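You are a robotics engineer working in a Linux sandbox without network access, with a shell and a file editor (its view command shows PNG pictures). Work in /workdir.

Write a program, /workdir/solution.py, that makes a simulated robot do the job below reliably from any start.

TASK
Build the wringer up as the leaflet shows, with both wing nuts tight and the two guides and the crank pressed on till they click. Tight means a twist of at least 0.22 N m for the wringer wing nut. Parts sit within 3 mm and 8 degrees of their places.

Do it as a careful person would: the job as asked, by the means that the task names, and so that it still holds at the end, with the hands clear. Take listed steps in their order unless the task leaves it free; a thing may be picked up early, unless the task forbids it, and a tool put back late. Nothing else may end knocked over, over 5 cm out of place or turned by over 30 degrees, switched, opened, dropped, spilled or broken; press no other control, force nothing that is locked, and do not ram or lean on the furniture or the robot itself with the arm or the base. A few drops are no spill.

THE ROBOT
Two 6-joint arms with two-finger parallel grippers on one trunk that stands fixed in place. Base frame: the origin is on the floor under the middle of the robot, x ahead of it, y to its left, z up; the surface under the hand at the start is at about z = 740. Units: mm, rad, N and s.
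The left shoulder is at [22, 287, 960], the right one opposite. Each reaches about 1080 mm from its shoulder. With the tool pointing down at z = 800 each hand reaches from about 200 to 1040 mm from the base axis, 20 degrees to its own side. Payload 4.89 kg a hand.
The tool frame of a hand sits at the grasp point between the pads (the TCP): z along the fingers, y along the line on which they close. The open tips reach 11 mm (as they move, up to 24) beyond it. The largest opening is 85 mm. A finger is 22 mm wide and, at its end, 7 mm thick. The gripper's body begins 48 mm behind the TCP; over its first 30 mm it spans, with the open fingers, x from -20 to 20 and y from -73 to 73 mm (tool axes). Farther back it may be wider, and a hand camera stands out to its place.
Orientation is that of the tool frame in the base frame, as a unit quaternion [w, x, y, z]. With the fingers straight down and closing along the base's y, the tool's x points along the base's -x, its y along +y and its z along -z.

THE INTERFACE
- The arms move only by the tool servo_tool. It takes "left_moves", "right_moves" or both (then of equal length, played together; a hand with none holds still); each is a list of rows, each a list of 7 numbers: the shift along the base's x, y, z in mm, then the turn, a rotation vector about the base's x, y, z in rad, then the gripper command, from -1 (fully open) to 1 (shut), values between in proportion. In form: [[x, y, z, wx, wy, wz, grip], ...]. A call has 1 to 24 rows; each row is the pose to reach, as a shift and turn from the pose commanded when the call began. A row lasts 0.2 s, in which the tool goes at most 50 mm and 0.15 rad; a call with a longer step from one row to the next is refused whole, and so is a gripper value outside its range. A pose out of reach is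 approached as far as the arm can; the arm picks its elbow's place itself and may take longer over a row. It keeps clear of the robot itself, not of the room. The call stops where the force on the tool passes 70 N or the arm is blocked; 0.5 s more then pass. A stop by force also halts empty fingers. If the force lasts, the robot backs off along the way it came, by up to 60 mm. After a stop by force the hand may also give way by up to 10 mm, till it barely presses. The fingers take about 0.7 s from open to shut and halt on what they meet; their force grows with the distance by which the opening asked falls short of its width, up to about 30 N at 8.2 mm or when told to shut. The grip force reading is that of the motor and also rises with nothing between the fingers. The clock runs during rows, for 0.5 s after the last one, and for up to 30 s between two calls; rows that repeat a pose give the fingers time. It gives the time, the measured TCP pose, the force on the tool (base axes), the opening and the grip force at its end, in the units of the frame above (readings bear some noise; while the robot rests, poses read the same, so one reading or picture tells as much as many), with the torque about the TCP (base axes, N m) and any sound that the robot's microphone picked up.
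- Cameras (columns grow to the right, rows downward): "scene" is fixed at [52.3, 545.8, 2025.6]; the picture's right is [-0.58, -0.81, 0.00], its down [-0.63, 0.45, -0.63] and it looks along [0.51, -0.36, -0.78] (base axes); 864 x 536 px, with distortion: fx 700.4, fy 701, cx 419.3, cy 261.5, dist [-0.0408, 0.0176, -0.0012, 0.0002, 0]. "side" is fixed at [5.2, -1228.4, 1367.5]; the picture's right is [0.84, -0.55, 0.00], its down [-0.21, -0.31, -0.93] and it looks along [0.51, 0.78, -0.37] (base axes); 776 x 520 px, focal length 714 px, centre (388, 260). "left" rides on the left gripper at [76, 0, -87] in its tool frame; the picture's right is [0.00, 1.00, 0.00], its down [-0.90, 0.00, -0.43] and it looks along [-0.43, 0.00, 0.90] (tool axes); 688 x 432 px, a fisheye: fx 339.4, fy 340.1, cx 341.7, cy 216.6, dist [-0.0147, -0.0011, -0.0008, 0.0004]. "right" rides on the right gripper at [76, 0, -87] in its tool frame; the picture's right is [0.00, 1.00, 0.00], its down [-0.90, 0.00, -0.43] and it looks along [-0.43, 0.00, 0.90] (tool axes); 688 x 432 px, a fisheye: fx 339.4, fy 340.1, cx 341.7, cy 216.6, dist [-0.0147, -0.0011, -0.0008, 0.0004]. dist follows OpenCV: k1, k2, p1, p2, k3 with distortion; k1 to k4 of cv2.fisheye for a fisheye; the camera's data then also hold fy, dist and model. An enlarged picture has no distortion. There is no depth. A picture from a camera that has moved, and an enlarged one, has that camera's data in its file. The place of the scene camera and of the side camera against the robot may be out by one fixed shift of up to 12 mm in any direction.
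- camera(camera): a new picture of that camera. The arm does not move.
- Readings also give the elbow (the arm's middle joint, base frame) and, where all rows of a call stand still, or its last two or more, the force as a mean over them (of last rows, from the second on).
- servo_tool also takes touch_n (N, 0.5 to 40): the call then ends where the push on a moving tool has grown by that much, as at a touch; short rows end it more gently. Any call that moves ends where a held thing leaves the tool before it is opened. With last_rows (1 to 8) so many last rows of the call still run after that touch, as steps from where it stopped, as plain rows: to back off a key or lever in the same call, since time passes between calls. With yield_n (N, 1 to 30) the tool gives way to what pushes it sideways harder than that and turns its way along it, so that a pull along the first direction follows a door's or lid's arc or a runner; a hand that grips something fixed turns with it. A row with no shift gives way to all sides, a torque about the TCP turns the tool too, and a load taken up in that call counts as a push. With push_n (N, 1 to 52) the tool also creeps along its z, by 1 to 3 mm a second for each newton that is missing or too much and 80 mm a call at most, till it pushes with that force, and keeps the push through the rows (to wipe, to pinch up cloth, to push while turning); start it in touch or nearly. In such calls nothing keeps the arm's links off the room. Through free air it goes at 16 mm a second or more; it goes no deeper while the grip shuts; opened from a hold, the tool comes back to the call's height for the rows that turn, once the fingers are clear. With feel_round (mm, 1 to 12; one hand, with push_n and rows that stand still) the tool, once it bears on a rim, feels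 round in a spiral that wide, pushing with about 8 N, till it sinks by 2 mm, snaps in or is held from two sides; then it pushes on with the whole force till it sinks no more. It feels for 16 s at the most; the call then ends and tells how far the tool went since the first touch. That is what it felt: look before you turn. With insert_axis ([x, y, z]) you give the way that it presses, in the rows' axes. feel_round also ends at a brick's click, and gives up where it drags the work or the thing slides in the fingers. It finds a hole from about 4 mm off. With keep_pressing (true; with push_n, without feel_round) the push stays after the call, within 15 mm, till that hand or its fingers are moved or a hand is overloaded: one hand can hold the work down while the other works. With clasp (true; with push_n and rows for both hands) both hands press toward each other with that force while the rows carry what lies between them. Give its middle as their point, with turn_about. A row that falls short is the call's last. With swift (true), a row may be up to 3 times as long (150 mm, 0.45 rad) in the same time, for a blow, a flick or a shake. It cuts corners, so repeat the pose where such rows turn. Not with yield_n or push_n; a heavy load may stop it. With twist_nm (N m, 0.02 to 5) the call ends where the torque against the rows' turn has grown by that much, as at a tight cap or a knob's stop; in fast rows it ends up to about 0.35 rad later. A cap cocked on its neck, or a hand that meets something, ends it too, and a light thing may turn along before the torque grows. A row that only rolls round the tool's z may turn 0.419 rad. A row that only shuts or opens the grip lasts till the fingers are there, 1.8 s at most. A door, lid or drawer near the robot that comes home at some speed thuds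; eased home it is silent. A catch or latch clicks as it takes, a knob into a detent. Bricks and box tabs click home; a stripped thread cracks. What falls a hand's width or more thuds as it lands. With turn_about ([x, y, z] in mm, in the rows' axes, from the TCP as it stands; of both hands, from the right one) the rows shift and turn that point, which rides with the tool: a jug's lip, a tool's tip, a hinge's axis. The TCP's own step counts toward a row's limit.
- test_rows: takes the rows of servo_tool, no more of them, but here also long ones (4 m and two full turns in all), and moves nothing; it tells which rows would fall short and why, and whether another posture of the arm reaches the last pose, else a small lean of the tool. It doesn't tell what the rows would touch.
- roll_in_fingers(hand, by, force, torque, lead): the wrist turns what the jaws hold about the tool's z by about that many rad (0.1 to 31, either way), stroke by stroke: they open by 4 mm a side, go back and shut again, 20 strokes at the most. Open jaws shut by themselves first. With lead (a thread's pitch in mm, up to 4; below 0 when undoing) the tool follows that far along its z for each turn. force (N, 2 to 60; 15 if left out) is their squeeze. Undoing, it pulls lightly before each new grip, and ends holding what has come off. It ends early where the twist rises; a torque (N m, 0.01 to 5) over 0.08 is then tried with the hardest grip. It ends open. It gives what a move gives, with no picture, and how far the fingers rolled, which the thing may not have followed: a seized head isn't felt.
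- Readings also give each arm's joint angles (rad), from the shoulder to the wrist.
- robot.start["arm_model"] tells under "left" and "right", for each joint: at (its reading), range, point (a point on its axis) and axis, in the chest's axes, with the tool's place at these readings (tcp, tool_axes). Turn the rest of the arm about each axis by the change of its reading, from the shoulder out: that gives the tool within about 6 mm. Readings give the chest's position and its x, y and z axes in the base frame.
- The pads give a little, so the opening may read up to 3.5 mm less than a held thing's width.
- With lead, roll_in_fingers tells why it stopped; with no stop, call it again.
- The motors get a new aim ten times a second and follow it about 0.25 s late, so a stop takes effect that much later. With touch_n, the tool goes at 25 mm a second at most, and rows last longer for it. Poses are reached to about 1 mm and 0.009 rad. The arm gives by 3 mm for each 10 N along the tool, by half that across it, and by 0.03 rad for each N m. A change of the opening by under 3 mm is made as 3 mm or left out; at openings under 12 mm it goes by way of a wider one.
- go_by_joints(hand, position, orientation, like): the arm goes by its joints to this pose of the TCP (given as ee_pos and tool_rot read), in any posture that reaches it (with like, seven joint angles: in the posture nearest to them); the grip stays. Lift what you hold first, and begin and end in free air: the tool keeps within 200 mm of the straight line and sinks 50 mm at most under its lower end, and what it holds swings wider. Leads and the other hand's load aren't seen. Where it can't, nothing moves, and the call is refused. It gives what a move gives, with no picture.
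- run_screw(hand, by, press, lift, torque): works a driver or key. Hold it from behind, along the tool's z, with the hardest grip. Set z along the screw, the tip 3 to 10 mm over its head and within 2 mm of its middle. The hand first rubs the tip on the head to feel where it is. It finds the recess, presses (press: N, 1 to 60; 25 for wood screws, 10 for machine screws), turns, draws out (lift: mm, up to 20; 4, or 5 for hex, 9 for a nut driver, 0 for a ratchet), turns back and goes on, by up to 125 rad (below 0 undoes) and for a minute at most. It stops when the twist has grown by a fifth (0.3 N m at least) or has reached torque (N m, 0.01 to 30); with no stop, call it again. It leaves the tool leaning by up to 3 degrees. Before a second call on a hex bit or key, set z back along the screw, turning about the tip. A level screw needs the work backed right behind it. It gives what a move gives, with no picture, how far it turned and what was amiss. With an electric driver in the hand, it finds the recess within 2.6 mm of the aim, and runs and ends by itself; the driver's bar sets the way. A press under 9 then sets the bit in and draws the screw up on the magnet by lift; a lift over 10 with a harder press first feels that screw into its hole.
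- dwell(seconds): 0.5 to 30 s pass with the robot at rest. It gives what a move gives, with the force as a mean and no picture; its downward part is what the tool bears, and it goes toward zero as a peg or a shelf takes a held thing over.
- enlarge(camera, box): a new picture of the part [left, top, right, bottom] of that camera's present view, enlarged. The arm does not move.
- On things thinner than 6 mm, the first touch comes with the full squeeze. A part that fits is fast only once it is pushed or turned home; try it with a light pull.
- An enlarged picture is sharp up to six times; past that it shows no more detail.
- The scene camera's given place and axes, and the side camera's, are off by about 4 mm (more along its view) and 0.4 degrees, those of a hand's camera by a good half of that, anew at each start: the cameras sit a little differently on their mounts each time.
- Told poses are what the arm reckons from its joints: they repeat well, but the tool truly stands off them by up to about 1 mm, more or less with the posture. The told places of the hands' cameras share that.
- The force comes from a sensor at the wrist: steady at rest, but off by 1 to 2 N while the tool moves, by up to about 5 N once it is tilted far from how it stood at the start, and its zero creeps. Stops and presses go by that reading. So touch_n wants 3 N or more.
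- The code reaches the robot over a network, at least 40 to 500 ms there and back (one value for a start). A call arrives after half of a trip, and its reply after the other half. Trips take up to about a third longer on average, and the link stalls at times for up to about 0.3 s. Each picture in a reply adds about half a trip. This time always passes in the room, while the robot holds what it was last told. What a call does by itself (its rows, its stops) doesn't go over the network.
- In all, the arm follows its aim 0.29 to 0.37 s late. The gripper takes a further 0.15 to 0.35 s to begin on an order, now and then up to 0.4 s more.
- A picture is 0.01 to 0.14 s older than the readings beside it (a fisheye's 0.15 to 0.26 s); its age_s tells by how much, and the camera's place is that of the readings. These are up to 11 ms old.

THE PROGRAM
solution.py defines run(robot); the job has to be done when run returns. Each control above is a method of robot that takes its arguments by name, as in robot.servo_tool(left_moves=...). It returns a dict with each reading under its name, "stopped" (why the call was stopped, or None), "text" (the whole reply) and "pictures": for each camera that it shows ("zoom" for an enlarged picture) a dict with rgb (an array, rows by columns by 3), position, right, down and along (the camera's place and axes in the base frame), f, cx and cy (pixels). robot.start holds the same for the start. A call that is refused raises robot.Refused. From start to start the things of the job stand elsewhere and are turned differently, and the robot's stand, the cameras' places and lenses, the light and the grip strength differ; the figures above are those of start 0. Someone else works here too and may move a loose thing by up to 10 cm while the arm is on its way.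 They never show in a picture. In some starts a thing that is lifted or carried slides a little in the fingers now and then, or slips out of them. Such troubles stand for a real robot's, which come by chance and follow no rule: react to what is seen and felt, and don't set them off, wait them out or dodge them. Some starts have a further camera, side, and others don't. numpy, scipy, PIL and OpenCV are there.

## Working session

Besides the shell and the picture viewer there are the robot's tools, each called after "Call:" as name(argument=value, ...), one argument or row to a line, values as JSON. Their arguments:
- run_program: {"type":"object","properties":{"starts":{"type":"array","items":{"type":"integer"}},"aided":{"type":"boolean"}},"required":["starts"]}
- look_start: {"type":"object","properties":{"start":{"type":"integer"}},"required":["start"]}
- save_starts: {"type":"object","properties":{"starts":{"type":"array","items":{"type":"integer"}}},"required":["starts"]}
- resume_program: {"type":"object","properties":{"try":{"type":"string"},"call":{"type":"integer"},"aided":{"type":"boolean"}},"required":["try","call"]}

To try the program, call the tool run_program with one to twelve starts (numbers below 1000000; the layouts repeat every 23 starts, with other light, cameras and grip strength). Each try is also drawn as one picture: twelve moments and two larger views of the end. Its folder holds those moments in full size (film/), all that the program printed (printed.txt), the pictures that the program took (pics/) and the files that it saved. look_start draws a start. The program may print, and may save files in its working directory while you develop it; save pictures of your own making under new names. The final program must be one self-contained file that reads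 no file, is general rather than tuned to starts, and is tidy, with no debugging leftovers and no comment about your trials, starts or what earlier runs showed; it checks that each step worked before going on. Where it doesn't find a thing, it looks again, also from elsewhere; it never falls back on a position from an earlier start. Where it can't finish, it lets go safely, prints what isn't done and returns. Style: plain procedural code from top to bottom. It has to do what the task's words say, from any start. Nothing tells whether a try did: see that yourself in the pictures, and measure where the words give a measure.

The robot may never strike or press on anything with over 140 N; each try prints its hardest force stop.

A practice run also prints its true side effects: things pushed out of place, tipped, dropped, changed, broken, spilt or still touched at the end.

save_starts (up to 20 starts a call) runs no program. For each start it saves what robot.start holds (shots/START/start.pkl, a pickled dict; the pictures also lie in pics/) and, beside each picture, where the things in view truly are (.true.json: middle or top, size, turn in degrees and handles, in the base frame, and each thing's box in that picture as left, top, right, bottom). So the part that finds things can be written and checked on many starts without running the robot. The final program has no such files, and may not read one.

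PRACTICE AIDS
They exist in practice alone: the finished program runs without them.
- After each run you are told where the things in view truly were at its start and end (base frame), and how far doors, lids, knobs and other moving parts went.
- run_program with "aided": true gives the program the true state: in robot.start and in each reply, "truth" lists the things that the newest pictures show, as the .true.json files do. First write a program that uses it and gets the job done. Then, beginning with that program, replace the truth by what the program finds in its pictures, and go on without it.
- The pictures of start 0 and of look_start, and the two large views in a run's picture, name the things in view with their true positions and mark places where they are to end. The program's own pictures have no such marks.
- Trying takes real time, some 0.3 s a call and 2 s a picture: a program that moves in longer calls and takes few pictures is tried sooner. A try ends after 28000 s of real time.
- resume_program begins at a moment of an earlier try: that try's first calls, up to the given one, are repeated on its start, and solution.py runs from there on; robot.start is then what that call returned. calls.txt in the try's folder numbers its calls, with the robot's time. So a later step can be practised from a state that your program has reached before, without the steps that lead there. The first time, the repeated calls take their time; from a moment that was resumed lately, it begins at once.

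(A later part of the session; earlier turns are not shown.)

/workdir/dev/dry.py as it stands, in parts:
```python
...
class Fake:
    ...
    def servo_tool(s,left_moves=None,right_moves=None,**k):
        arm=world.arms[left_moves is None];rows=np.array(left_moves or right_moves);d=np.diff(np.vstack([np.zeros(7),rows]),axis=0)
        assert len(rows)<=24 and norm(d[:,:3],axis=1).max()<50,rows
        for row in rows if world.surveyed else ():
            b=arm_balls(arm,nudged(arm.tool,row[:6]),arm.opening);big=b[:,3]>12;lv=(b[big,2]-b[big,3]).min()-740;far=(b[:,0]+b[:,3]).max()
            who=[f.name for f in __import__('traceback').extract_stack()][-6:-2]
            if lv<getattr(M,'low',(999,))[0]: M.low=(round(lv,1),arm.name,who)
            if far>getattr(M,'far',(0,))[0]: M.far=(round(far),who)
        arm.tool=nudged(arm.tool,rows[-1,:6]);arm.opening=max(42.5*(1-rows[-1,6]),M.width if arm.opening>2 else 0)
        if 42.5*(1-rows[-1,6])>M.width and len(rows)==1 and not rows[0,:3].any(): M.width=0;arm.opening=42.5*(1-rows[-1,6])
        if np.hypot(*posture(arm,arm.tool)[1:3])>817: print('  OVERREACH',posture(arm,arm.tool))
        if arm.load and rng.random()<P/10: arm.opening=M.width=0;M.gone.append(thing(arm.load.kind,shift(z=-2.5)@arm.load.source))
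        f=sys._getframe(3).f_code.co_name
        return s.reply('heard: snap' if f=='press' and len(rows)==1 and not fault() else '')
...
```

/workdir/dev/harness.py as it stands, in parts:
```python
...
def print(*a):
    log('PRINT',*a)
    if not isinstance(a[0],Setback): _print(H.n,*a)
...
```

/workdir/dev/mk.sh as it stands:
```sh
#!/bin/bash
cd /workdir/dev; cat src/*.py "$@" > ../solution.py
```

```bash
cd /workdir/dev; (for i in 8 0 2 4 6 10 12 14 16 18; do echo $i $(OMP_NUM_THREADS=1 python3 dry.py $i 2>&1 | grep -v "^ *from\|pick\|^shove" | tail -3); done > /tmp/dryA.txt &  for i in 1 3 5 7 9 11 13 15 17 19; do echo $i $(OMP_NUM_THREADS=1 python3 dry.py $i 2>&1 | grep -v "^ *from\|pick\|^shove" | tail -3); done > /tmp/dryB.txt; wait); cat /tmp/dryA.txt /tmp/dryB.txt | sed 's/np.float64//'
```

```text
8 END 395 calls 15 lowest link ((6.2), 'left', ['advance', 'put', 'set_down', 'follow']) farthest (1042, ['shove', 'shove', 'come_down', 'follow']) done 16
0 END 359 calls 11 lowest link ((9.6), 'right', ['advance', 'shove', 'shove', 'follow']) farthest (1119, ['shove', 'shove', 'come_down', 'follow']) done 16
2
4
6
10 END 361 calls 11 lowest link ((12.8), 'right', ['advance', 'put', 'set_down', 'follow']) farthest (1031, ['come_down', 'travel', 'follow', 'follow']) done 16
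12
14
16 END 365 calls 11 lowest link ((12.8), 'right', ['advance', 'put', 'set_down', 'follow']) farthest (1078, ['come_down', 'come_down', 'travel', 'follow']) done 16
18 END 344 calls 11 lowest link ((-0.2), 'right', ['advance', 'put', 'set_down', 'follow']) farthest (1053, ['come_down', 'come_down', 'travel', 'follow']) done 16
1
3 END 335 calls 10 lowest link ((-0.2), 'right', ['advance', 'put', 'set_down', 'follow']) farthest (1030, ['come_down', 'come_down', 'travel', 'follow']) done 16
5 END 354 calls 11 lowest link ((12.8), 'right', ['advance', 'put', 'set_down', 'follow']) farthest (1089, ['come_down', 'come_down', 'travel', 'follow']) done 16
7 END 368 calls 11 lowest link ((12.8), 'right', ['advance', 'put', 'set_down', 'follow']) farthest (1046, ['come_down', 'travel', 'follow', 'follow']) done 16
9
11 END 387 calls 12 lowest link ((-0.2), 'right', ['advance', 'put', 'set_down', 'follow']) farthest (1086, ['come_down', 'come_down', 'travel', 'follow']) done 16
13
15 END 336 calls 11 lowest link ((12.8), 'right', ['advance', 'put', 'set_down', 'follow']) farthest (1039, ['come_down', 'come_down', 'travel', 'follow']) done 16
17 END 357 calls 11 lowest link ((12.8), 'right', ['advance', 'put', 'set_down', 'follow']) farthest (1052, ['come_down', 'come_down', 'travel', 'follow']) done 16
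19 END 342 calls 10 lowest link ((12.8), 'right', ['advance', 'put', 'set_down', 'follow']) farthest (1064, ['come_down', 'come_down', 'travel', 'follow']) done 16
```

```bash
cd /workdir/dev; sed -i 's/big=b\[:,3\]>12/big=b[:,3]>40/' dry.py; f(){ for i in "$@"; do echo $i $(OMP_NUM_THREADS=1 python3 dry.py $i 0.04 $i 2>&1 | grep -o "END.*\|OVERREACH\|not done.*\|Error.*" | sort -u | tail -3); done; }; (f 8 0 2 4 6 10 12 14 16 18 > /tmp/dryA.txt &  f 1 3 5 7 9 11 13 15 17 19 > /tmp/dryB.txt; wait); cat /tmp/dryA.txt /tmp/dryB.txt | sed "s/np.float64//; s/'//g; s/farthest (\([0-9]*\),[^)]*)/far \1/"
```

```text
Still running in the background as job /tmp/bash_jobs.1000/379dd9860e01 (pid 11954).
```

```bash
cd /workdir; cat /tmp/bash_jobs.1000/379dd9860e01/rc 2>&1; pgrep -af dry.py; cat /tmp/dryA.txt /tmp/dryB.txt | sed "s/np.float64//; s/'//g; s/farthest (\([0-9]*\),[^)]*)/far \1/"; diff <(cat dev/src/*.py) solution.py
```

```text
0
8 END 426 calls 15 lowest link ((6.2), left, [advance, put, set_down, follow]) far 1042 done 16
0 END 401 calls 13 lowest link ((13.4), right, [put, set_down, let_go, set_jaws]) far 1119 done 16
2 END 444 calls 14 lowest link ((13.4), right, [put, set_down, let_go, set_jaws]) far 1065 done 16
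4 END 390 calls 12 lowest link ((14.3), right, [put, set_down, let_go, set_jaws]) far 1036 done 16
6 END 329 calls 10 lowest link ((14.3), right, [put, set_down, let_go, set_jaws]) far 1028 done 16
10 END 387 calls 12 lowest link ((13.3), right, [advance, put, set_down, follow]) far 1031 done 16
12 END 430 calls 14 lowest link ((13.5), left, [advance, put, set_down, follow]) far 1062 done 16
14 END 423 calls 13 lowest link ((13.4), right, [put, set_down, let_go, set_jaws]) far 1130 done 16
16 END 406 calls 14 lowest link ((13.5), right, [advance, put, set_down, follow]) far 1078 done 16
18 END 370 calls 10 lowest link ((13.3), right, [advance, put, set_down, follow]) far 1053 done 16
1 END 394 calls 12 lowest link ((13.5), right, [advance, put, set_down, follow]) far 1073 done 16
3 END 392 calls 12 lowest link ((13.6), right, [advance, put, set_down, follow]) far 1030 done 16
5 END 427 calls 13 lowest link ((14.2), right, [put, set_down, let_go, set_jaws]) far 1089 done 16
7 END 433 calls 14 lowest link ((14.3), right, [put, set_down, let_go, set_jaws]) far 1046 done 16
9 END 368 calls 11 lowest link ((13.4), right, [put, set_down, let_go, set_jaws]) far 1037 done 16
11 END 433 calls 14 lowest link ((14.0), left, [advance, put, set_down, follow]) far 1086 done 16
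13 END 419 calls 14 lowest link ((13.5), right, [advance, put, set_down, follow]) far 1054 done 16
15 END 363 calls 11 lowest link ((13.7), right, [advance, put, set_down, follow]) far 1039 done 16
17 END 436 calls 14 lowest link ((13.8), right, [advance, put, set_down, follow]) far 1073 done 16
19 END 376 calls 11 lowest link ((13.4), right, [put, set_down, let_go, set_jaws]) far 1064 done 16
403,408d402
< def off_table(arm, T, opening):
<     """Whether arm and hand are clear of the table top, the thicker links by a wider margin."""
<     balls = arm_balls(arm, T, opening)
<     return (balls[:, 2] - 1.15 * balls[:, 3]).min() > world.table_z
< 
< 
1417c1411,1412
<     if not off_table(arm, tool, opening) or gaps(arm_balls(arm, tool, opening), things, 2).min() < 1.5:
---
>     balls = arm_balls(arm, tool, opening)
>     if (balls[:, 2] - 1.15 * balls[:, 3]).min() < world.table_z or gaps(balls, things, 2).min() < 1.5:
1481,1482d1475
<     if not all(off_table(arm, T, hold.width + 6) for T in way):
<         return np.inf
2086,2087c2079
<     poses = [T for T in poses if strain(job.arm, T) < np.inf and off_table(job.arm, shift(z=-2 * CRANK_SAG) @ T, 0)]
<     least, T = min(((cost(T), T) for T in poses), key=lambda entry: entry[0], default=(np.inf, None))
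---
>     least, T = min(((cost(T), T) for T in poses if strain(job.arm, T) < np.inf), key=lambda entry: entry[0], default=(np.inf, None))
```

```bash
cd /workdir; rm -rf bak/src_037 bak/src_041b bak/src_044; cp -r dev/src bak/src_046; dev/mk.sh 2>&1 | tail -2; diff <(cat dev/src/*.py) solution.py && python3 -c "import ast;ast.parse(open('solution.py').read());print('ok')"; python3 -m pyflakes solution.py 2>&1 | head; du -sh runs; for s in 212 213 214 216 217 218 219 220 221 222 223; do rm -rf runs/045_start$s/pics runs/045_start$s/film; done; du -sh runs
```

```text
ok
python3.13: No module named pyflakes
2.5G	runs
1.1G	runs
```

Call:
run_program(
  starts=[215,224,225,226,227,228,229,230,231,232,233,238],
)

```text
start 215: the program ran to its end; ended at 2292 s after 820 calls; force stops 0; side effects: none; picture: runs/046_start215/film.png
truly, at the start (base frame, mm): drip trough middle [695.0, 385.0, 752.0], turned -71.0 degrees; forked axle block middle [715.0, 158.0, 768.0], turned 103.0 degrees; forked axle block middle [646.0, -81.0, 768.0], turned -8.0 degrees; cream driven roller middle [658.0, 666.0, 766.0], turned 180.0 degrees; red top roller middle [732.0, 680.0, 766.0], turned 0.0 degrees; pale pressure block middle [741.0, -45.0, 760.0], turned -39.0 degrees; pale pressure block middle [935.0, 412.0, 760.0], turned -22.0 degrees; steel coil spring middle [733.0, 100.0, 756.0], turned -131.0 degrees; steel coil spring middle [631.0, 18.0, 756.0], turned -139.0 degrees; green top yoke middle [812.0, 664.0, 746.0], turned -87.0 degrees; beech feed board middle [904.0, 781.0, 746.0], turned 82.0 degrees; wringer wing nut middle [1020.0, 295.0, 748.0], turned -134.0 degrees; wringer wing nut middle [1016.0, -15.0, 748.0], turned 70.0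 degrees; black cloth guide middle [640.0, 246.0, 751.0], turned 47.0 degrees; black cloth guide middle [781.0, 81.0, 751.0], turned 155.0 degrees; wringer crank middle [896.0, 97.0, 753.0], turned -27.0 degrees
truly, at the end (base frame, mm): drip trough middle [850.0, 349.0, 764.0], turned 90.0 degrees; forked axle block middle [850.0, 470.0, 849.0], turned 90.0 degrees; forked axle block middle [850.0, 231.0, 849.0], turned 90.0 degrees; cream driven roller middle [850.0, 338.0, 835.0], turned 180.0 degrees; red top roller middle [850.0, 352.0, 875.0], turned 0.0 degrees; pale pressure block middle [850.0, 469.0, 901.0], turned -90.0 degrees; pale pressure block middle [849.0, 231.0, 901.0], turned 90.0 degrees; steel coil spring middle [849.0, 231.0, 926.0], turned -111.0 degrees; steel coil spring middle [849.0, 469.0, 926.0], turned -112.0 degrees; green top yoke middle [851.0, 351.0, 950.0], turned -90.0 degrees; beech feed board middle [794.0, 350.0, 844.0], turned 90.0 degrees; wringer wing nut middle [827.0, 469.0, 965.0], turned 65.0 degrees; wringer wing nut middle [873.0, 231.0, 965.0], turned 5.0 degrees; black cloth guide middle [794.0, 265.0, 867.0], turned -130.0 degrees; black cloth guide middle [794.0, 435.0, 867.0], turned 166.0 degrees; wringer crank middle [850.0, 166.0, 802.0], turned 174.0 degrees
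the axle block slipped out of the fingers
the axle block is not clearly seen where it was
the pressure block lies otherwise than planned for
the guide slipped out of the fingers
the crank is not clearly seen where it was

start 224: the program ran to its end; ended at 1966 s after 695 calls; force stops 0; side effects: none; picture: runs/046_start224/film.png
truly, at the start (base frame, mm): drip trough middle [716.0, -162.0, 752.0], turned -78.0 degrees; forked axle block middle [980.0, -244.0, 768.0], turned -87.0 degrees; forked axle block middle [665.0, -414.0, 768.0], turned -159.0 degrees; cream driven roller middle [658.0, 216.0, 766.0], turned 180.0 degrees; red top roller middle [732.0, 230.0, 766.0], turned 0.0 degrees; pale pressure block middle [761.0, -469.0, 760.0], turned -83.0 degrees; pale pressure block middle [672.0, -331.0, 760.0], turned -178.0 degrees; steel coil spring middle [920.0, -218.0, 756.0], turned 59.0 degrees; steel coil spring middle [812.0, -380.0, 756.0], turned 5.0 degrees; green top yoke middle [878.0, 222.0, 746.0], turned -89.0 degrees; beech feed board middle [998.0, 267.0, 746.0], turned -107.0 degrees; wringer wing nut middle [940.0, -477.0, 748.0], turned 116.0 degrees; wringer wing nut middle [862.0, -521.0, 748.0], turned 107.0 degrees; black cloth guide middle [1036.0, -544.0, 751.0], turned 96.0 degrees; black cloth guide middle [886.0, -290.0, 751.0], turned -83.0 degrees; wringer crank middle [935.0, -385.0, 753.0], turned -1.0 degrees
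truly, at the end (base frame, mm): drip trough middle [849.0, -100.0, 764.0], turned 90.0 degrees; forked axle block middle [850.0, -218.0, 849.0], turned -90.0 degrees; forked axle block middle [850.0, 20.0, 849.0], turned -90.0 degrees; cream driven roller middle [850.0, -112.0, 835.0], turned 180.0 degrees; red top roller middle [850.0, -98.0, 875.0], turned 0.0 degrees; pale pressure block middle [850.0, 19.0, 901.0], turned -90.0 degrees; pale pressure block middle [850.0, -219.0, 901.0], turned -90.0 degrees; steel coil spring middle [851.0, -219.0, 926.0], turned 136.0 degrees; steel coil spring middle [851.0, 19.0, 926.0], turned 22.0 degrees; green top yoke middle [849.0, -101.0, 950.0], turned -90.0 degrees; beech feed board middle [794.0, -100.0, 844.0], turned 90.0 degrees; wringer wing nut middle [827.0, 19.0, 965.0], turned -50.0 degrees; wringer wing nut middle [873.0, -219.0, 965.0], turned -124.0 degrees; black cloth guide middle [794.0, -185.0, 867.0], turned -50.0 degrees; black cloth guide middle [794.0, -15.0, 867.0], turned -44.0 degrees; wringer crank middle [849.0, -284.0, 802.0], turned 180.0 degrees
the trough is not clearly seen where it was

start 225: the program ran to its end; ended at 1675 s after 699 calls; force stops 0; side effects: none; picture: runs/046_start225/film.png
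truly, at the start (base frame, mm): drip trough middle [681.0, -46.0, 752.0], turned -70.0 degrees; forked axle block middle [718.0, -183.0, 768.0], turned 123.0 degrees; forked axle block middle [654.0, -483.0, 768.0], turned -74.0 degrees; cream driven roller middle [658.0, 366.0, 766.0], turned 180.0 degrees; red top roller middle [732.0, 380.0, 766.0], turned 0.0 degrees; pale pressure block middle [685.0, 171.0, 760.0], turned -84.0 degrees; pale pressure block middle [871.0, -150.0, 760.0], turned 114.0 degrees; steel coil spring middle [675.0, -406.0, 756.0], turned -16.0 degrees; steel coil spring middle [997.0, -285.0, 756.0], turned 171.0 degrees; green top yoke middle [815.0, 341.0, 746.0], turned -94.0 degrees; beech feed board middle [955.0, 417.0, 746.0], turned 124.0 degrees; wringer wing nut middle [739.0, -327.0, 748.0], turned 24.0 degrees; wringer wing nut middle [713.0, -246.0, 748.0], turned -159.0 degrees; black cloth guide middle [800.0, -287.0, 751.0], turned 132.0 degrees; black cloth guide middle [800.0, -372.0, 751.0], turned 56.0 degrees; wringer crank middle [978.0, -190.0, 753.0], turned -21.0 degrees
truly, at the end (base frame, mm): drip trough middle [850.0, 50.0, 764.0], turned 90.0 degrees; forked axle block middle [850.0, 170.0, 849.0], turned 90.0 degrees; forked axle block middle [850.0, -68.0, 849.0], turned -90.0 degrees; cream driven roller middle [850.0, 38.0, 835.0], turned 180.0 degrees; red top roller middle [851.0, 51.0, 875.0], turned 180.0 degrees; pale pressure block middle [850.0, 169.0, 901.0], turned -90.0 degrees; pale pressure block middle [850.0, -69.0, 901.0], turned 90.0 degrees; steel coil spring middle [848.0, 169.0, 926.0], turned 32.0 degrees; steel coil spring middle [849.0, -69.0, 926.0], turned 174.0 degrees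; green top yoke middle [850.0, 50.0, 950.0], turned 90.0 degrees; beech feed board middle [793.0, 50.0, 844.0], turned 90.0 degrees; wringer wing nut middle [873.0, -69.0, 965.0], turned -131.0 degrees; wringer wing nut middle [827.0, 169.0, 965.0], turned 87.0 degrees; black cloth guide middle [794.0, 135.0, 867.0], turned -30.0 degrees; black cloth guide middle [794.0, -35.0, 867.0], turned -89.0 degrees; wringer crank middle [849.0, -134.0, 802.0], turned 179.0 degrees
the pressure block is not clearly seen where it was
the crank is not clearly seen where it was

start 226: the program ran to its end; ended at 1497 s after 632 calls; force stops 0; side effects: none; picture: runs/046_start226/film.png
truly, at the start (base frame, mm): drip trough middle [674.0, -29.0, 752.0], turned 35.0 degrees; forked axle block middle [1008.0, -246.0, 768.0], turned -95.0 degrees; forked axle block middle [702.0, -402.0, 768.0], turned 38.0 degrees; cream driven roller middle [658.0, 216.0, 766.0], turned 180.0 degrees; red top roller middle [732.0, 230.0, 766.0], turned 0.0 degrees; pale pressure block middle [701.0, -266.0, 760.0], turned -155.0 degrees; pale pressure block middle [1045.0, -436.0, 760.0], turned -54.0 degrees; steel coil spring middle [635.0, -246.0, 756.0], turned 32.0 degrees; steel coil spring middle [642.0, -297.0, 756.0], turned 53.0 degrees; green top yoke middle [866.0, 307.0, 746.0], turned -77.0 degrees; beech feed board middle [1013.0, -111.0, 746.0], turned -129.0 degrees; wringer wing nut middle [639.0, -346.0, 748.0], turned -40.0 degrees; wringer wing nut middle [668.0, -146.0, 748.0], turned 84.0 degrees; black cloth guide middle [915.0, -292.0, 751.0], turned 61.0 degrees; black cloth guide middle [834.0, -426.0, 751.0], turned -134.0 degrees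; wringer crank middle [824.0, -307.0, 753.0], turned -10.0 degrees
truly, at the end (base frame, mm): drip trough middle [850.0, -100.0, 764.0], turned 90.0 degrees; forked axle block middle [851.0, -218.0, 849.0], turned -90.0 degrees; forked axle block middle [850.0, 20.0, 849.0], turned 90.0 degrees; cream driven roller middle [851.0, -112.0, 835.0], turned 180.0 degrees; red top roller middle [850.0, -99.0, 875.0], turned 0.0 degrees; pale pressure block middle [850.0, 19.0, 901.0], turned -90.0 degrees; pale pressure block middle [850.0, -219.0, 901.0], turned -90.0 degrees; steel coil spring middle [848.0, -219.0, 926.0], turned 22.0 degrees; steel coil spring middle [849.0, 19.0, 926.0], turned 102.0 degrees; green top yoke middle [850.0, -99.0, 950.0], turned -90.0 degrees; beech feed board middle [794.0, -101.0, 844.0], turned -90.0 degrees; wringer wing nut middle [827.0, 19.0, 965.0], turned -142.0 degrees; wringer wing nut middle [873.0, -219.0, 965.0], turned -1.0 degrees; black cloth guide middle [794.0, -185.0, 867.0], turned -94.0 degrees; black cloth guide middle [794.0, -15.0, 867.0], turned -30.0 degrees; wringer crank middle [851.0, -284.0, 802.0], turned 2.0 degrees

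start 227: the program ran to its end; ended at 1842 s after 715 calls; force stops 0; side effects: none; picture: runs/046_start227/film.png
truly, at the start (base frame, mm): drip trough middle [623.0, -69.0, 752.0], turned -82.0 degrees; forked axle block middle [810.0, -322.0, 768.0], turned -110.0 degrees; forked axle block middle [677.0, -319.0, 768.0], turned 11.0 degrees; cream driven roller middle [658.0, 216.0, 766.0], turned 180.0 degrees; red top roller middle [732.0, 230.0, 766.0], turned 0.0 degrees; pale pressure block middle [745.0, -60.0, 760.0], turned -19.0 degrees; pale pressure block middle [718.0, -469.0, 760.0], turned -49.0 degrees; steel coil spring middle [714.0, -563.0, 756.0], turned -107.0 degrees; steel coil spring middle [1082.0, -171.0, 756.0], turned 142.0 degrees; green top yoke middle [828.0, 197.0, 746.0], turned -89.0 degrees; beech feed board middle [953.0, 214.0, 746.0], turned 60.0 degrees; wringer wing nut middle [742.0, -275.0, 748.0], turned -169.0 degrees; wringer wing nut middle [847.0, -399.0, 748.0], turned -132.0 degrees; black cloth guide middle [723.0, -178.0, 751.0], turned -117.0 degrees; black cloth guide middle [933.0, -420.0, 751.0], turned -116.0 degrees; wringer crank middle [1040.0, -346.0, 753.0], turned 3.0 degrees
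truly, at the end (base frame, mm): drip trough middle [850.0, -100.0, 764.0], turned -90.0 degrees; forked axle block middle [850.0, 20.0, 850.0], turned -90.0 degrees; forked axle block middle [851.0, -218.0, 849.0], turned 90.0 degrees; cream driven roller middle [851.0, -112.0, 835.0], turned 180.0 degrees; red top roller middle [851.0, -99.0, 875.0], turned 1.0 degrees; pale pressure block middle [850.0, -218.0, 901.0], turned -90.0 degrees; pale pressure block middle [850.0, 20.0, 901.0], turned -90.0 degrees; steel coil spring middle [848.0, 19.0, 927.0], turned -89.0 degrees; steel coil spring middle [849.0, -218.0, 926.0], turned 98.0 degrees; green top yoke middle [850.0, -100.0, 950.0], turned -90.0 degrees; beech feed board middle [794.0, -100.0, 844.0], turned -90.0 degrees; wringer wing nut middle [827.0, 19.0, 965.0], turned 161.0 degrees; wringer wing nut middle [873.0, -219.0, 965.0], turned -123.0 degrees; black cloth guide middle [794.0, -185.0, 867.0], turned -84.0 degrees; black cloth guide middle [794.0, -15.0, 867.0], turned -45.0 degrees; wringer crank middle [851.0, -284.0, 802.0], turned 9.0 degrees
the spring slipped out of the fingers
the wing nut is not clearly seen where it was
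the wing nut is not clearly seen where it was

start 228: the program ran to its end; ended at 1764 s after 700 calls; force stops 0; side effects: none; picture: runs/046_start228/film.png
truly, at the start (base frame, mm): drip trough middle [682.0, -91.0, 752.0], turned 62.0 degrees; forked axle block middle [729.0, -522.0, 768.0], turned 31.0 degrees; forked axle block middle [691.0, -346.0, 768.0], turned -169.0 degrees; cream driven roller middle [658.0, 216.0, 766.0], turned 180.0 degrees; red top roller middle [732.0, 230.0, 766.0], turned 0.0 degrees; pale pressure block middle [626.0, -543.0, 760.0], turned 3.0 degrees; pale pressure block middle [811.0, -598.0, 760.0], turned -9.0 degrees; steel coil spring middle [656.0, -464.0, 756.0], turned -98.0 degrees; steel coil spring middle [933.0, -303.0, 756.0], turned 164.0 degrees; green top yoke middle [888.0, 178.0, 746.0], turned -91.0 degrees; beech feed board middle [981.0, 257.0, 746.0], turned 100.0 degrees; wringer wing nut middle [634.0, -405.0, 748.0], turned 142.0 degrees; wringer wing nut middle [813.0, -317.0, 748.0], turned 125.0 degrees; black cloth guide middle [765.0, -248.0, 751.0], turned 113.0 degrees; black cloth guide middle [791.0, -394.0, 751.0], turned -24.0 degrees; wringer crank middle [918.0, -403.0, 753.0], turned 5.0 degrees
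truly, at the end (base frame, mm): drip trough middle [849.0, -99.0, 764.0], turned 90.0 degrees; forked axle block middle [850.0, 20.0, 849.0], turned 90.0 degrees; forked axle block middle [850.0, -218.0, 850.0], turned -90.0 degrees; cream driven roller middle [850.0, -112.0, 835.0], turned -180.0 degrees; red top roller middle [850.0, -99.0, 875.0], turned -1.0 degrees; pale pressure block middle [850.0, 19.0, 901.0], turned 90.0 degrees; pale pressure block middle [850.0, -219.0, 901.0], turned 90.0 degrees; steel coil spring middle [848.0, 19.0, 926.0], turned -81.0 degrees; steel coil spring middle [848.0, -218.0, 927.0], turned 156.0 degrees; green top yoke middle [850.0, -100.0, 950.0], turned -90.0 degrees; beech feed board middle [794.0, -99.0, 844.0], turned 90.0 degrees; wringer wing nut middle [873.0, -219.0, 965.0], turned 178.0 degrees; wringer wing nut middle [827.0, 19.0, 965.0], turned -180.0 degrees; black cloth guide middle [794.0, -185.0, 867.0], turned -113.0 degrees; black cloth guide middle [794.0, -15.0, 867.0], turned -20.0 degrees; wringer crank middle [850.0, -284.0, 802.0], turned -174.0 degrees
the yoke slipped out of the fingers
the wing nut is not clearly seen where it was
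the wing nut slipped out of the fingers

start 229: the program ran to its end; ended at 1639 s after 652 calls; force stops 0; side effects: none; picture: runs/046_start229/film.png
truly, at the start (base frame, mm): drip trough middle [697.0, -1.0, 752.0], turned -85.0 degrees; forked axle block middle [767.0, -254.0, 768.0], turned 86.0 degrees; forked axle block middle [618.0, -365.0, 768.0], turned -152.0 degrees; cream driven roller middle [658.0, 266.0, 766.0], turned 180.0 degrees; red top roller middle [732.0, 280.0, 766.0], turned 0.0 degrees; pale pressure block middle [743.0, -557.0, 760.0], turned -120.0 degrees; pale pressure block middle [678.0, -243.0, 760.0], turned -17.0 degrees; steel coil spring middle [765.0, -183.0, 756.0], turned -46.0 degrees; steel coil spring middle [688.0, -434.0, 756.0], turned -69.0 degrees; green top yoke middle [848.0, 367.0, 746.0], turned -80.0 degrees; beech feed board middle [1040.0, -118.0, 746.0], turned 99.0 degrees; wringer wing nut middle [748.0, -322.0, 748.0], turned -20.0 degrees; wringer wing nut middle [700.0, -386.0, 748.0], turned 147.0 degrees; black cloth guide middle [689.0, -334.0, 751.0], turned -95.0 degrees; black cloth guide middle [809.0, -384.0, 751.0], turned 44.0 degrees; wringer crank middle [899.0, -350.0, 753.0], turned -13.0 degrees
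truly, at the end (base frame, mm): drip trough middle [850.0, -50.0, 764.0], turned -90.0 degrees; forked axle block middle [850.0, 70.0, 849.0], turned 90.0 degrees; forked axle block middle [850.0, -168.0, 849.0], turned -90.0 degrees; cream driven roller middle [850.0, -62.0, 835.0], turned 180.0 degrees; red top roller middle [851.0, -48.0, 875.0], turned 0.0 degrees; pale pressure block middle [850.0, 69.0, 901.0], turned -90.0 degrees; pale pressure block middle [850.0, -169.0, 901.0], turned -90.0 degrees; steel coil spring middle [848.0, -169.0, 926.0], turned -69.0 degrees; steel coil spring middle [848.0, 69.0, 926.0], turned -49.0 degrees; green top yoke middle [850.0, -51.0, 950.0], turned -90.0 degrees; beech feed board middle [794.0, -50.0, 844.0], turned -90.0 degrees; wringer wing nut middle [873.0, -169.0, 965.0], turned -126.0 degrees; wringer wing nut middle [827.0, 69.0, 965.0], turned -109.0 degrees; black cloth guide middle [794.0, 35.0, 867.0], turned -16.0 degrees; black cloth guide middle [794.0, -135.0, 867.0], turned -76.0 degrees; wringer crank middle [850.0, -234.0, 802.0], turned 179.0 degrees
the wing nut is not clearly seen where it was
the wing nut is not clearly seen where it was

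start 230: the program ran to its end; ended at 1557 s after 655 calls; force stops 0; side effects: none; picture: runs/046_start230/film.png
truly, at the start (base frame, mm): drip trough middle [661.0, -141.0, 752.0], turned -128.0 degrees; forked axle block middle [623.0, -443.0, 768.0], turned -36.0 degrees; forked axle block middle [736.0, -375.0, 768.0], turned -90.0 degrees; cream driven roller middle [658.0, 216.0, 766.0], turned 180.0 degrees; red top roller middle [732.0, 230.0, 766.0], turned 0.0 degrees; pale pressure block middle [650.0, -588.0, 760.0], turned 0.0 degrees; pale pressure block middle [640.0, -296.0, 760.0], turned 146.0 degrees; steel coil spring middle [838.0, -505.0, 756.0], turned -66.0 degrees; steel coil spring middle [736.0, -609.0, 756.0], turned 119.0 degrees; green top yoke middle [855.0, 189.0, 746.0], turned -100.0 degrees; beech feed board middle [973.0, 87.0, 746.0], turned -90.0 degrees; wringer wing nut middle [721.0, -486.0, 748.0], turned -129.0 degrees; wringer wing nut middle [704.0, -268.0, 748.0], turned 29.0 degrees; black cloth guide middle [1088.0, -178.0, 751.0], turned 150.0 degrees; black cloth guide middle [871.0, -576.0, 751.0], turned 166.0 degrees; wringer crank middle [836.0, -311.0, 753.0], turned 17.0 degrees
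truly, at the end (base frame, mm): drip trough middle [850.0, -100.0, 764.0], turned -90.0 degrees; forked axle block middle [850.0, -218.0, 849.0], turned -90.0 degrees; forked axle block middle [850.0, 20.0, 850.0], turned -90.0 degrees; cream driven roller middle [851.0, -112.0, 835.0], turned 180.0 degrees; red top roller middle [851.0, -99.0, 875.0], turned 1.0 degrees; pale pressure block middle [850.0, -218.0, 901.0], turned 90.0 degrees; pale pressure block middle [849.0, 20.0, 901.0], turned 90.0 degrees; steel coil spring middle [849.0, 20.0, 927.0], turned -56.0 degrees; steel coil spring middle [849.0, -218.0, 926.0], turned 157.0 degrees; green top yoke middle [850.0, -100.0, 950.0], turned -90.0 degrees; beech feed board middle [794.0, -100.0, 844.0], turned 90.0 degrees; wringer wing nut middle [873.0, -219.0, 965.0], turned 176.0 degrees; wringer wing nut middle [827.0, 19.0, 965.0], turned -170.0 degrees; black cloth guide middle [794.0, -185.0, 867.0], turned 134.0 degrees; black cloth guide middle [794.0, -15.0, 867.0], turned -31.0 degrees; wringer crank middle [851.0, -284.0, 802.0], turned 21.0 degrees
the yoke is not clearly seen where it was
the guide lies otherwise than planned for
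there is no room to get at the guide

start 231: the program ran to its end; ended at 1628 s after 665 calls; force stops 0; side effects: none; picture: runs/046_start231/film.png
truly, at the start (base frame, mm): drip trough middle [674.0, 11.0, 752.0], turned -7.0 degrees; forked axle block middle [753.0, -448.0, 768.0], turned 4.0 degrees; forked axle block middle [703.0, -170.0, 768.0], turned -85.0 degrees; cream driven roller middle [658.0, 216.0, 766.0], turned 180.0 degrees; red top roller middle [732.0, 230.0, 766.0], turned 0.0 degrees; pale pressure block middle [831.0, -606.0, 760.0], turned 78.0 degrees; pale pressure block middle [1023.0, -309.0, 760.0], turned 77.0 degrees; steel coil spring middle [1052.0, -249.0, 756.0], turned 75.0 degrees; steel coil spring middle [780.0, -522.0, 756.0], turned 11.0 degrees; green top yoke middle [909.0, 248.0, 746.0], turned 25.0 degrees; beech feed board middle [979.0, 39.0, 746.0], turned -80.0 degrees; wringer wing nut middle [946.0, -226.0, 748.0], turned 179.0 degrees; wringer wing nut middle [703.0, -235.0, 748.0], turned -5.0 degrees; black cloth guide middle [849.0, -277.0, 751.0], turned 78.0 degrees; black cloth guide middle [709.0, -549.0, 751.0], turned 5.0 degrees; wringer crank middle [855.0, -442.0, 753.0], turned -6.0 degrees
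truly, at the end (base frame, mm): drip trough middle [850.0, -100.0, 764.0], turned 90.0 degrees; forked axle block middle [850.0, -218.0, 849.0], turned 90.0 degrees; forked axle block middle [850.0, 20.0, 850.0], turned -90.0 degrees; cream driven roller middle [850.0, -112.0, 835.0], turned 180.0 degrees; red top roller middle [851.0, -98.0, 875.0], turned 1.0 degrees; pale pressure block middle [850.0, 20.0, 901.0], turned 90.0 degrees; pale pressure block middle [850.0, -218.0, 901.0], turned 90.0 degrees; steel coil spring middle [848.0, -219.0, 926.0], turned 54.0 degrees; steel coil spring middle [848.0, 20.0, 926.0], turned 22.0 degrees; green top yoke middle [850.0, -100.0, 950.0], turned -90.0 degrees; beech feed board middle [794.0, -100.0, 844.0], turned 90.0 degrees; wringer wing nut middle [873.0, -219.0, 965.0], turned 57.0 degrees; wringer wing nut middle [827.0, 19.0, 965.0], turned -171.0 degrees; black cloth guide middle [794.0, -185.0, 867.0], turned 139.0 degrees; black cloth guide middle [794.0, -15.0, 867.0], turned -159.0 degrees; wringer crank middle [849.0, -284.0, 802.0], turned 179.0 degrees
the axle block is not clearly seen where it was

start 232: the program ran to its end; ended at 1986 s after 739 calls; force stops 0; side effects: none; picture: runs/046_start232/film.png
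truly, at the start (base frame, mm): drip trough middle [684.0, 78.0, 752.0], turned 38.0 degrees; forked axle block middle [719.0, -336.0, 768.0], turned -113.0 degrees; forked axle block middle [735.0, -487.0, 768.0], turned 105.0 degrees; cream driven roller middle [658.0, 316.0, 766.0], turned 180.0 degrees; red top roller middle [732.0, 330.0, 766.0], turned 0.0 degrees; pale pressure block middle [964.0, -488.0, 760.0], turned -32.0 degrees; pale pressure block middle [751.0, -113.0, 760.0], turned 13.0 degrees; steel coil spring middle [689.0, -255.0, 756.0], turned -175.0 degrees; steel coil spring middle [780.0, -239.0, 756.0], turned -78.0 degrees; green top yoke middle [884.0, 406.0, 746.0], turned 110.0 degrees; beech feed board middle [1030.0, 88.0, 746.0], turned -161.0 degrees; wringer wing nut middle [938.0, -344.0, 748.0], turned -109.0 degrees; wringer wing nut middle [621.0, -186.0, 748.0], turned 158.0 degrees; black cloth guide middle [1019.0, -159.0, 751.0], turned -110.0 degrees; black cloth guide middle [896.0, -330.0, 751.0], turned -94.0 degrees; wringer crank middle [875.0, -203.0, 753.0], turned 16.0 degrees
truly, at the end (base frame, mm): drip trough middle [850.0, 0.0, 764.0], turned 90.0 degrees; forked axle block middle [850.0, 120.0, 849.0], turned -90.0 degrees; forked axle block middle [851.0, -118.0, 849.0], turned 90.0 degrees; cream driven roller middle [850.0, -12.0, 835.0], turned 180.0 degrees; red top roller middle [851.0, 1.0, 875.0], turned 180.0 degrees; pale pressure block middle [850.0, 119.0, 901.0], turned -90.0 degrees; pale pressure block middle [850.0, -119.0, 901.0], turned -90.0 degrees; steel coil spring middle [849.0, 119.0, 926.0], turned -132.0 degrees; steel coil spring middle [849.0, -119.0, 926.0], turned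 -78.0 degrees; green top yoke middle [850.0, -1.0, 950.0], turned 90.0 degrees; beech feed board middle [794.0, -1.0, 844.0], turned 90.0 degrees; wringer wing nut middle [873.0, -119.0, 965.0], turned -125.0 degrees; wringer wing nut middle [827.0, 119.0, 965.0], turned -122.0 degrees; black cloth guide middle [794.0, -85.0, 867.0], turned -67.0 degrees; black cloth guide middle [794.0, 85.0, 867.0], turned -44.0 degrees; wringer crank middle [850.0, -184.0, 802.0], turned 178.0 degrees
the axle block is not clearly seen where it was
the fingers did not get the feed board
the guide is not clearly seen where it was
the crank is not clearly seen where it was

start 233: the program ran to its end; ended at 1428 s after 614 calls; force stops 0; side effects: none; picture: runs/046_start233/film.png
truly, at the start (base frame, mm): drip trough middle [690.0, -140.0, 752.0], turned -69.0 degrees; forked axle block middle [825.0, -326.0, 768.0], turned 150.0 degrees; forked axle block middle [906.0, -673.0, 768.0], turned 38.0 degrees; cream driven roller middle [658.0, 166.0, 766.0], turned 180.0 degrees; red top roller middle [732.0, 180.0, 766.0], turned 0.0 degrees; pale pressure block middle [983.0, -239.0, 760.0], turned -117.0 degrees; pale pressure block middle [681.0, -664.0, 760.0], turned 101.0 degrees; steel coil spring middle [638.0, -390.0, 756.0], turned -144.0 degrees; steel coil spring middle [794.0, -470.0, 756.0], turned -71.0 degrees; green top yoke middle [812.0, 185.0, 746.0], turned -87.0 degrees; beech feed board middle [933.0, 216.0, 746.0], turned -105.0 degrees; wringer wing nut middle [957.0, -129.0, 748.0], turned -111.0 degrees; wringer wing nut middle [689.0, -499.0, 748.0], turned 105.0 degrees; black cloth guide middle [843.0, -583.0,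 751.0], turned 95.0 degrees; black cloth guide middle [632.0, -599.0, 751.0], turned 41.0 degrees; wringer crank middle [984.0, -455.0, 753.0], turned 1.0 degrees
truly, at the end (base frame, mm): drip trough middle [850.0, -151.0, 764.0], turned 90.0 degrees; forked axle block middle [850.0, -30.0, 849.0], turned 90.0 degrees; forked axle block middle [850.0, -268.0, 849.0], turned 90.0 degrees; cream driven roller middle [850.0, -162.0, 835.0], turned 180.0 degrees; red top roller middle [851.0, -148.0, 875.0], turned 0.0 degrees; pale pressure block middle [850.0, -269.0, 901.0], turned -90.0 degrees; pale pressure block middle [850.0, -31.0, 901.0], turned 90.0 degrees; steel coil spring middle [848.0, -31.0, 926.0], turned -132.0 degrees; steel coil spring middle [848.0, -269.0, 926.0], turned -70.0 degrees; green top yoke middle [850.0, -149.0, 950.0], turned -90.0 degrees; beech feed board middle [794.0, -150.0, 844.0], turned 90.0 degrees; wringer wing nut middle [873.0, -269.0, 965.0], turned 58.0 degrees; wringer wing nut middle [827.0, -31.0, 965.0], turned 92.0 degrees; black cloth guide middle [794.0, -65.0, 867.0], turned -29.0 degrees; black cloth guide middle [794.0, -235.0, 867.0], turned -90.0 degrees; wringer crank middle [850.0, -334.0, 802.0], turned 178.0 degrees
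the axle block lies otherwise than planned for

start 238: the program ran to its end; ended at 1777 s after 733 calls; force stops 0; side effects: none; picture: runs/046_start238/film.png
truly, at the start (base frame, mm): drip trough middle [695.0, 385.0, 752.0], turned -71.0 degrees; forked axle block middle [715.0, 158.0, 768.0], turned 103.0 degrees; forked axle block middle [646.0, -81.0, 768.0], turned -8.0 degrees; cream driven roller middle [658.0, 666.0, 766.0], turned 180.0 degrees; red top roller middle [732.0, 680.0, 766.0], turned 0.0 degrees; pale pressure block middle [741.0, -45.0, 760.0], turned -39.0 degrees; pale pressure block middle [935.0, 412.0, 760.0], turned -22.0 degrees; steel coil spring middle [733.0, 100.0, 756.0], turned -131.0 degrees; steel coil spring middle [631.0, 18.0, 756.0], turned -139.0 degrees; green top yoke middle [812.0, 664.0, 746.0], turned -87.0 degrees; beech feed board middle [904.0, 781.0, 746.0], turned 82.0 degrees; wringer wing nut middle [1020.0, 295.0, 748.0], turned -134.0 degrees; wringer wing nut middle [1016.0, -15.0, 748.0], turned 70.0 degrees; black cloth guide middle [640.0, 246.0, 751.0], turned 47.0 degrees; black cloth guide middle [781.0, 81.0, 751.0], turned 155.0 degrees; wringer crank middle [896.0, 97.0, 753.0], turned -27.0 degrees
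truly, at the end (base frame, mm): drip trough middle [850.0, 350.0, 764.0], turned 90.0 degrees; forked axle block middle [850.0, 470.0, 849.0], turned 90.0 degrees; forked axle block middle [849.0, 231.0, 849.0], turned 90.0 degrees; cream driven roller middle [850.0, 338.0, 835.0], turned 180.0 degrees; red top roller middle [850.0, 352.0, 875.0], turned 0.0 degrees; pale pressure block middle [849.0, 231.0, 901.0], turned -90.0 degrees; pale pressure block middle [850.0, 469.0, 901.0], turned -90.0 degrees; steel coil spring middle [849.0, 469.0, 926.0], turned -113.0 degrees; steel coil spring middle [849.0, 232.0, 926.0], turned -113.0 degrees; green top yoke middle [850.0, 350.0, 950.0], turned -90.0 degrees; beech feed board middle [793.0, 349.0, 844.0], turned 90.0 degrees; wringer wing nut middle [827.0, 469.0, 965.0], turned 67.0 degrees; wringer wing nut middle [873.0, 231.0, 965.0], turned 52.0 degrees; black cloth guide middle [794.0, 265.0, 867.0], turned 165.0 degrees; black cloth guide middle [794.0, 435.0, 867.0], turned 165.0 degrees; wringer crank middle [850.0, 166.0, 802.0], turned 1.0 degrees
the crank is not clearly seen where it was
```

```bash
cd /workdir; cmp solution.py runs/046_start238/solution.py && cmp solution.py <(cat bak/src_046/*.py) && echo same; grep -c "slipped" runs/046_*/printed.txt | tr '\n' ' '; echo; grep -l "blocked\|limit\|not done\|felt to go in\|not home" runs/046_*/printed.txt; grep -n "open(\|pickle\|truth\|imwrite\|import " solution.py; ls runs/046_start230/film
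```

```text
same
runs/046_start215/printed.txt:2 runs/046_start224/printed.txt:0 runs/046_start225/printed.txt:0 runs/046_start226/printed.txt:0 runs/046_start227/printed.txt:1 runs/046_start228/printed.txt:2 runs/046_start229/printed.txt:0 runs/046_start230/printed.txt:0 runs/046_start231/printed.txt:0 runs/046_start232/printed.txt:0 runs/046_start233/printed.txt:0 runs/046_start238/printed.txt:0 
7:import re
8:from functools import lru_cache
9:from itertools import product, takewhile
10:from types import SimpleNamespace as Record
12:import cv2
13:import numpy as np
14:from numpy.linalg import inv, norm
15:from scipy.ndimage import maximum_filter1d
16:from scipy.spatial import ConvexHull
17:from scipy.spatial.transform import Rotation
00_0s.png
01_50s.png
02_104s.png
03_157s.png
04_224s.png
05_316s.png
06_483s.png
07_666s.png
08_957s.png
09_1184s.png
10_1388s.png
11_1557s.png
```

View /workdir/runs/046_start230/film.png

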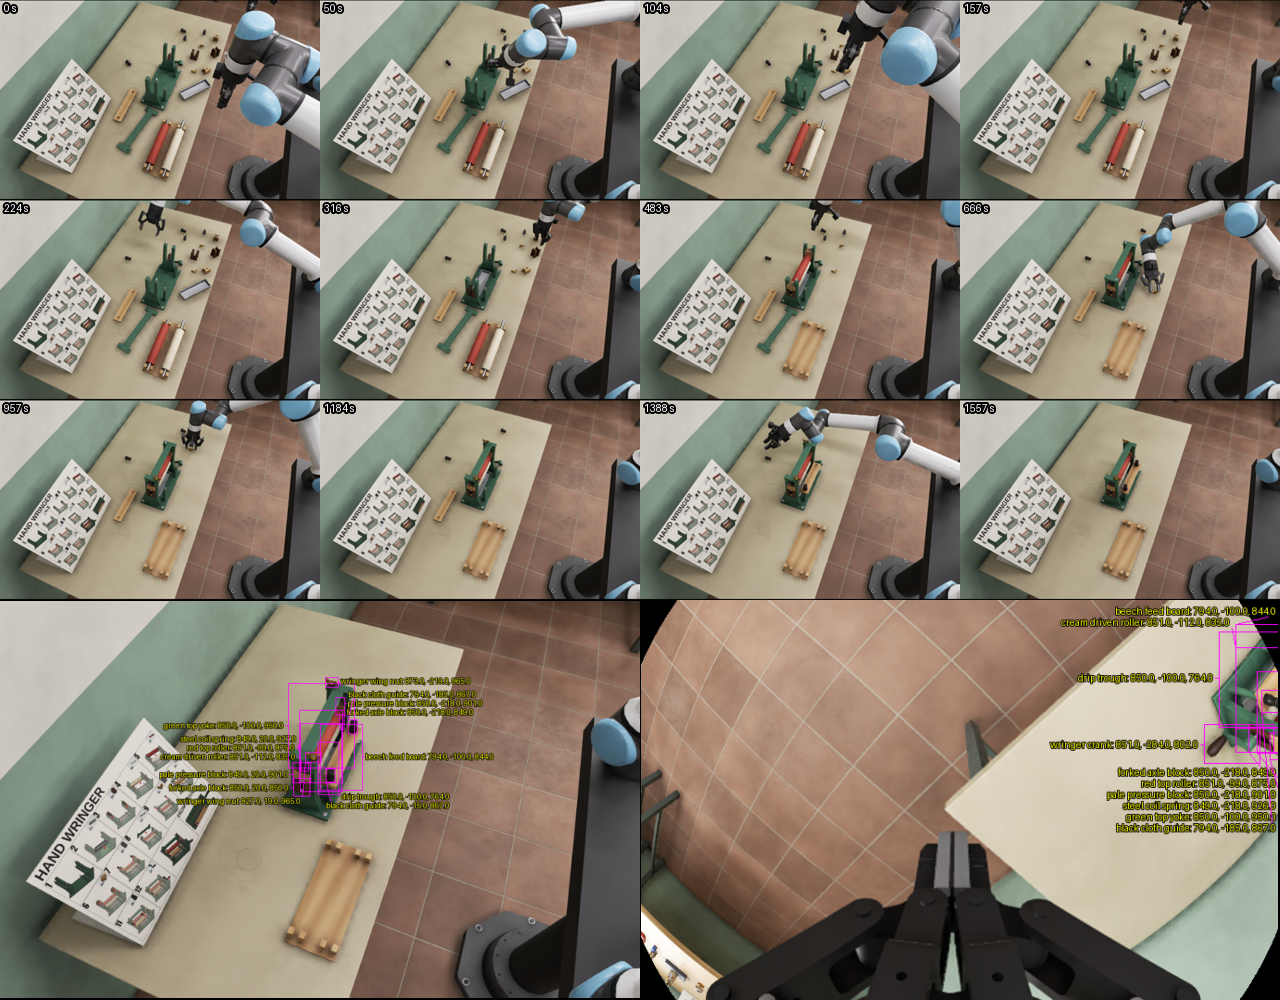

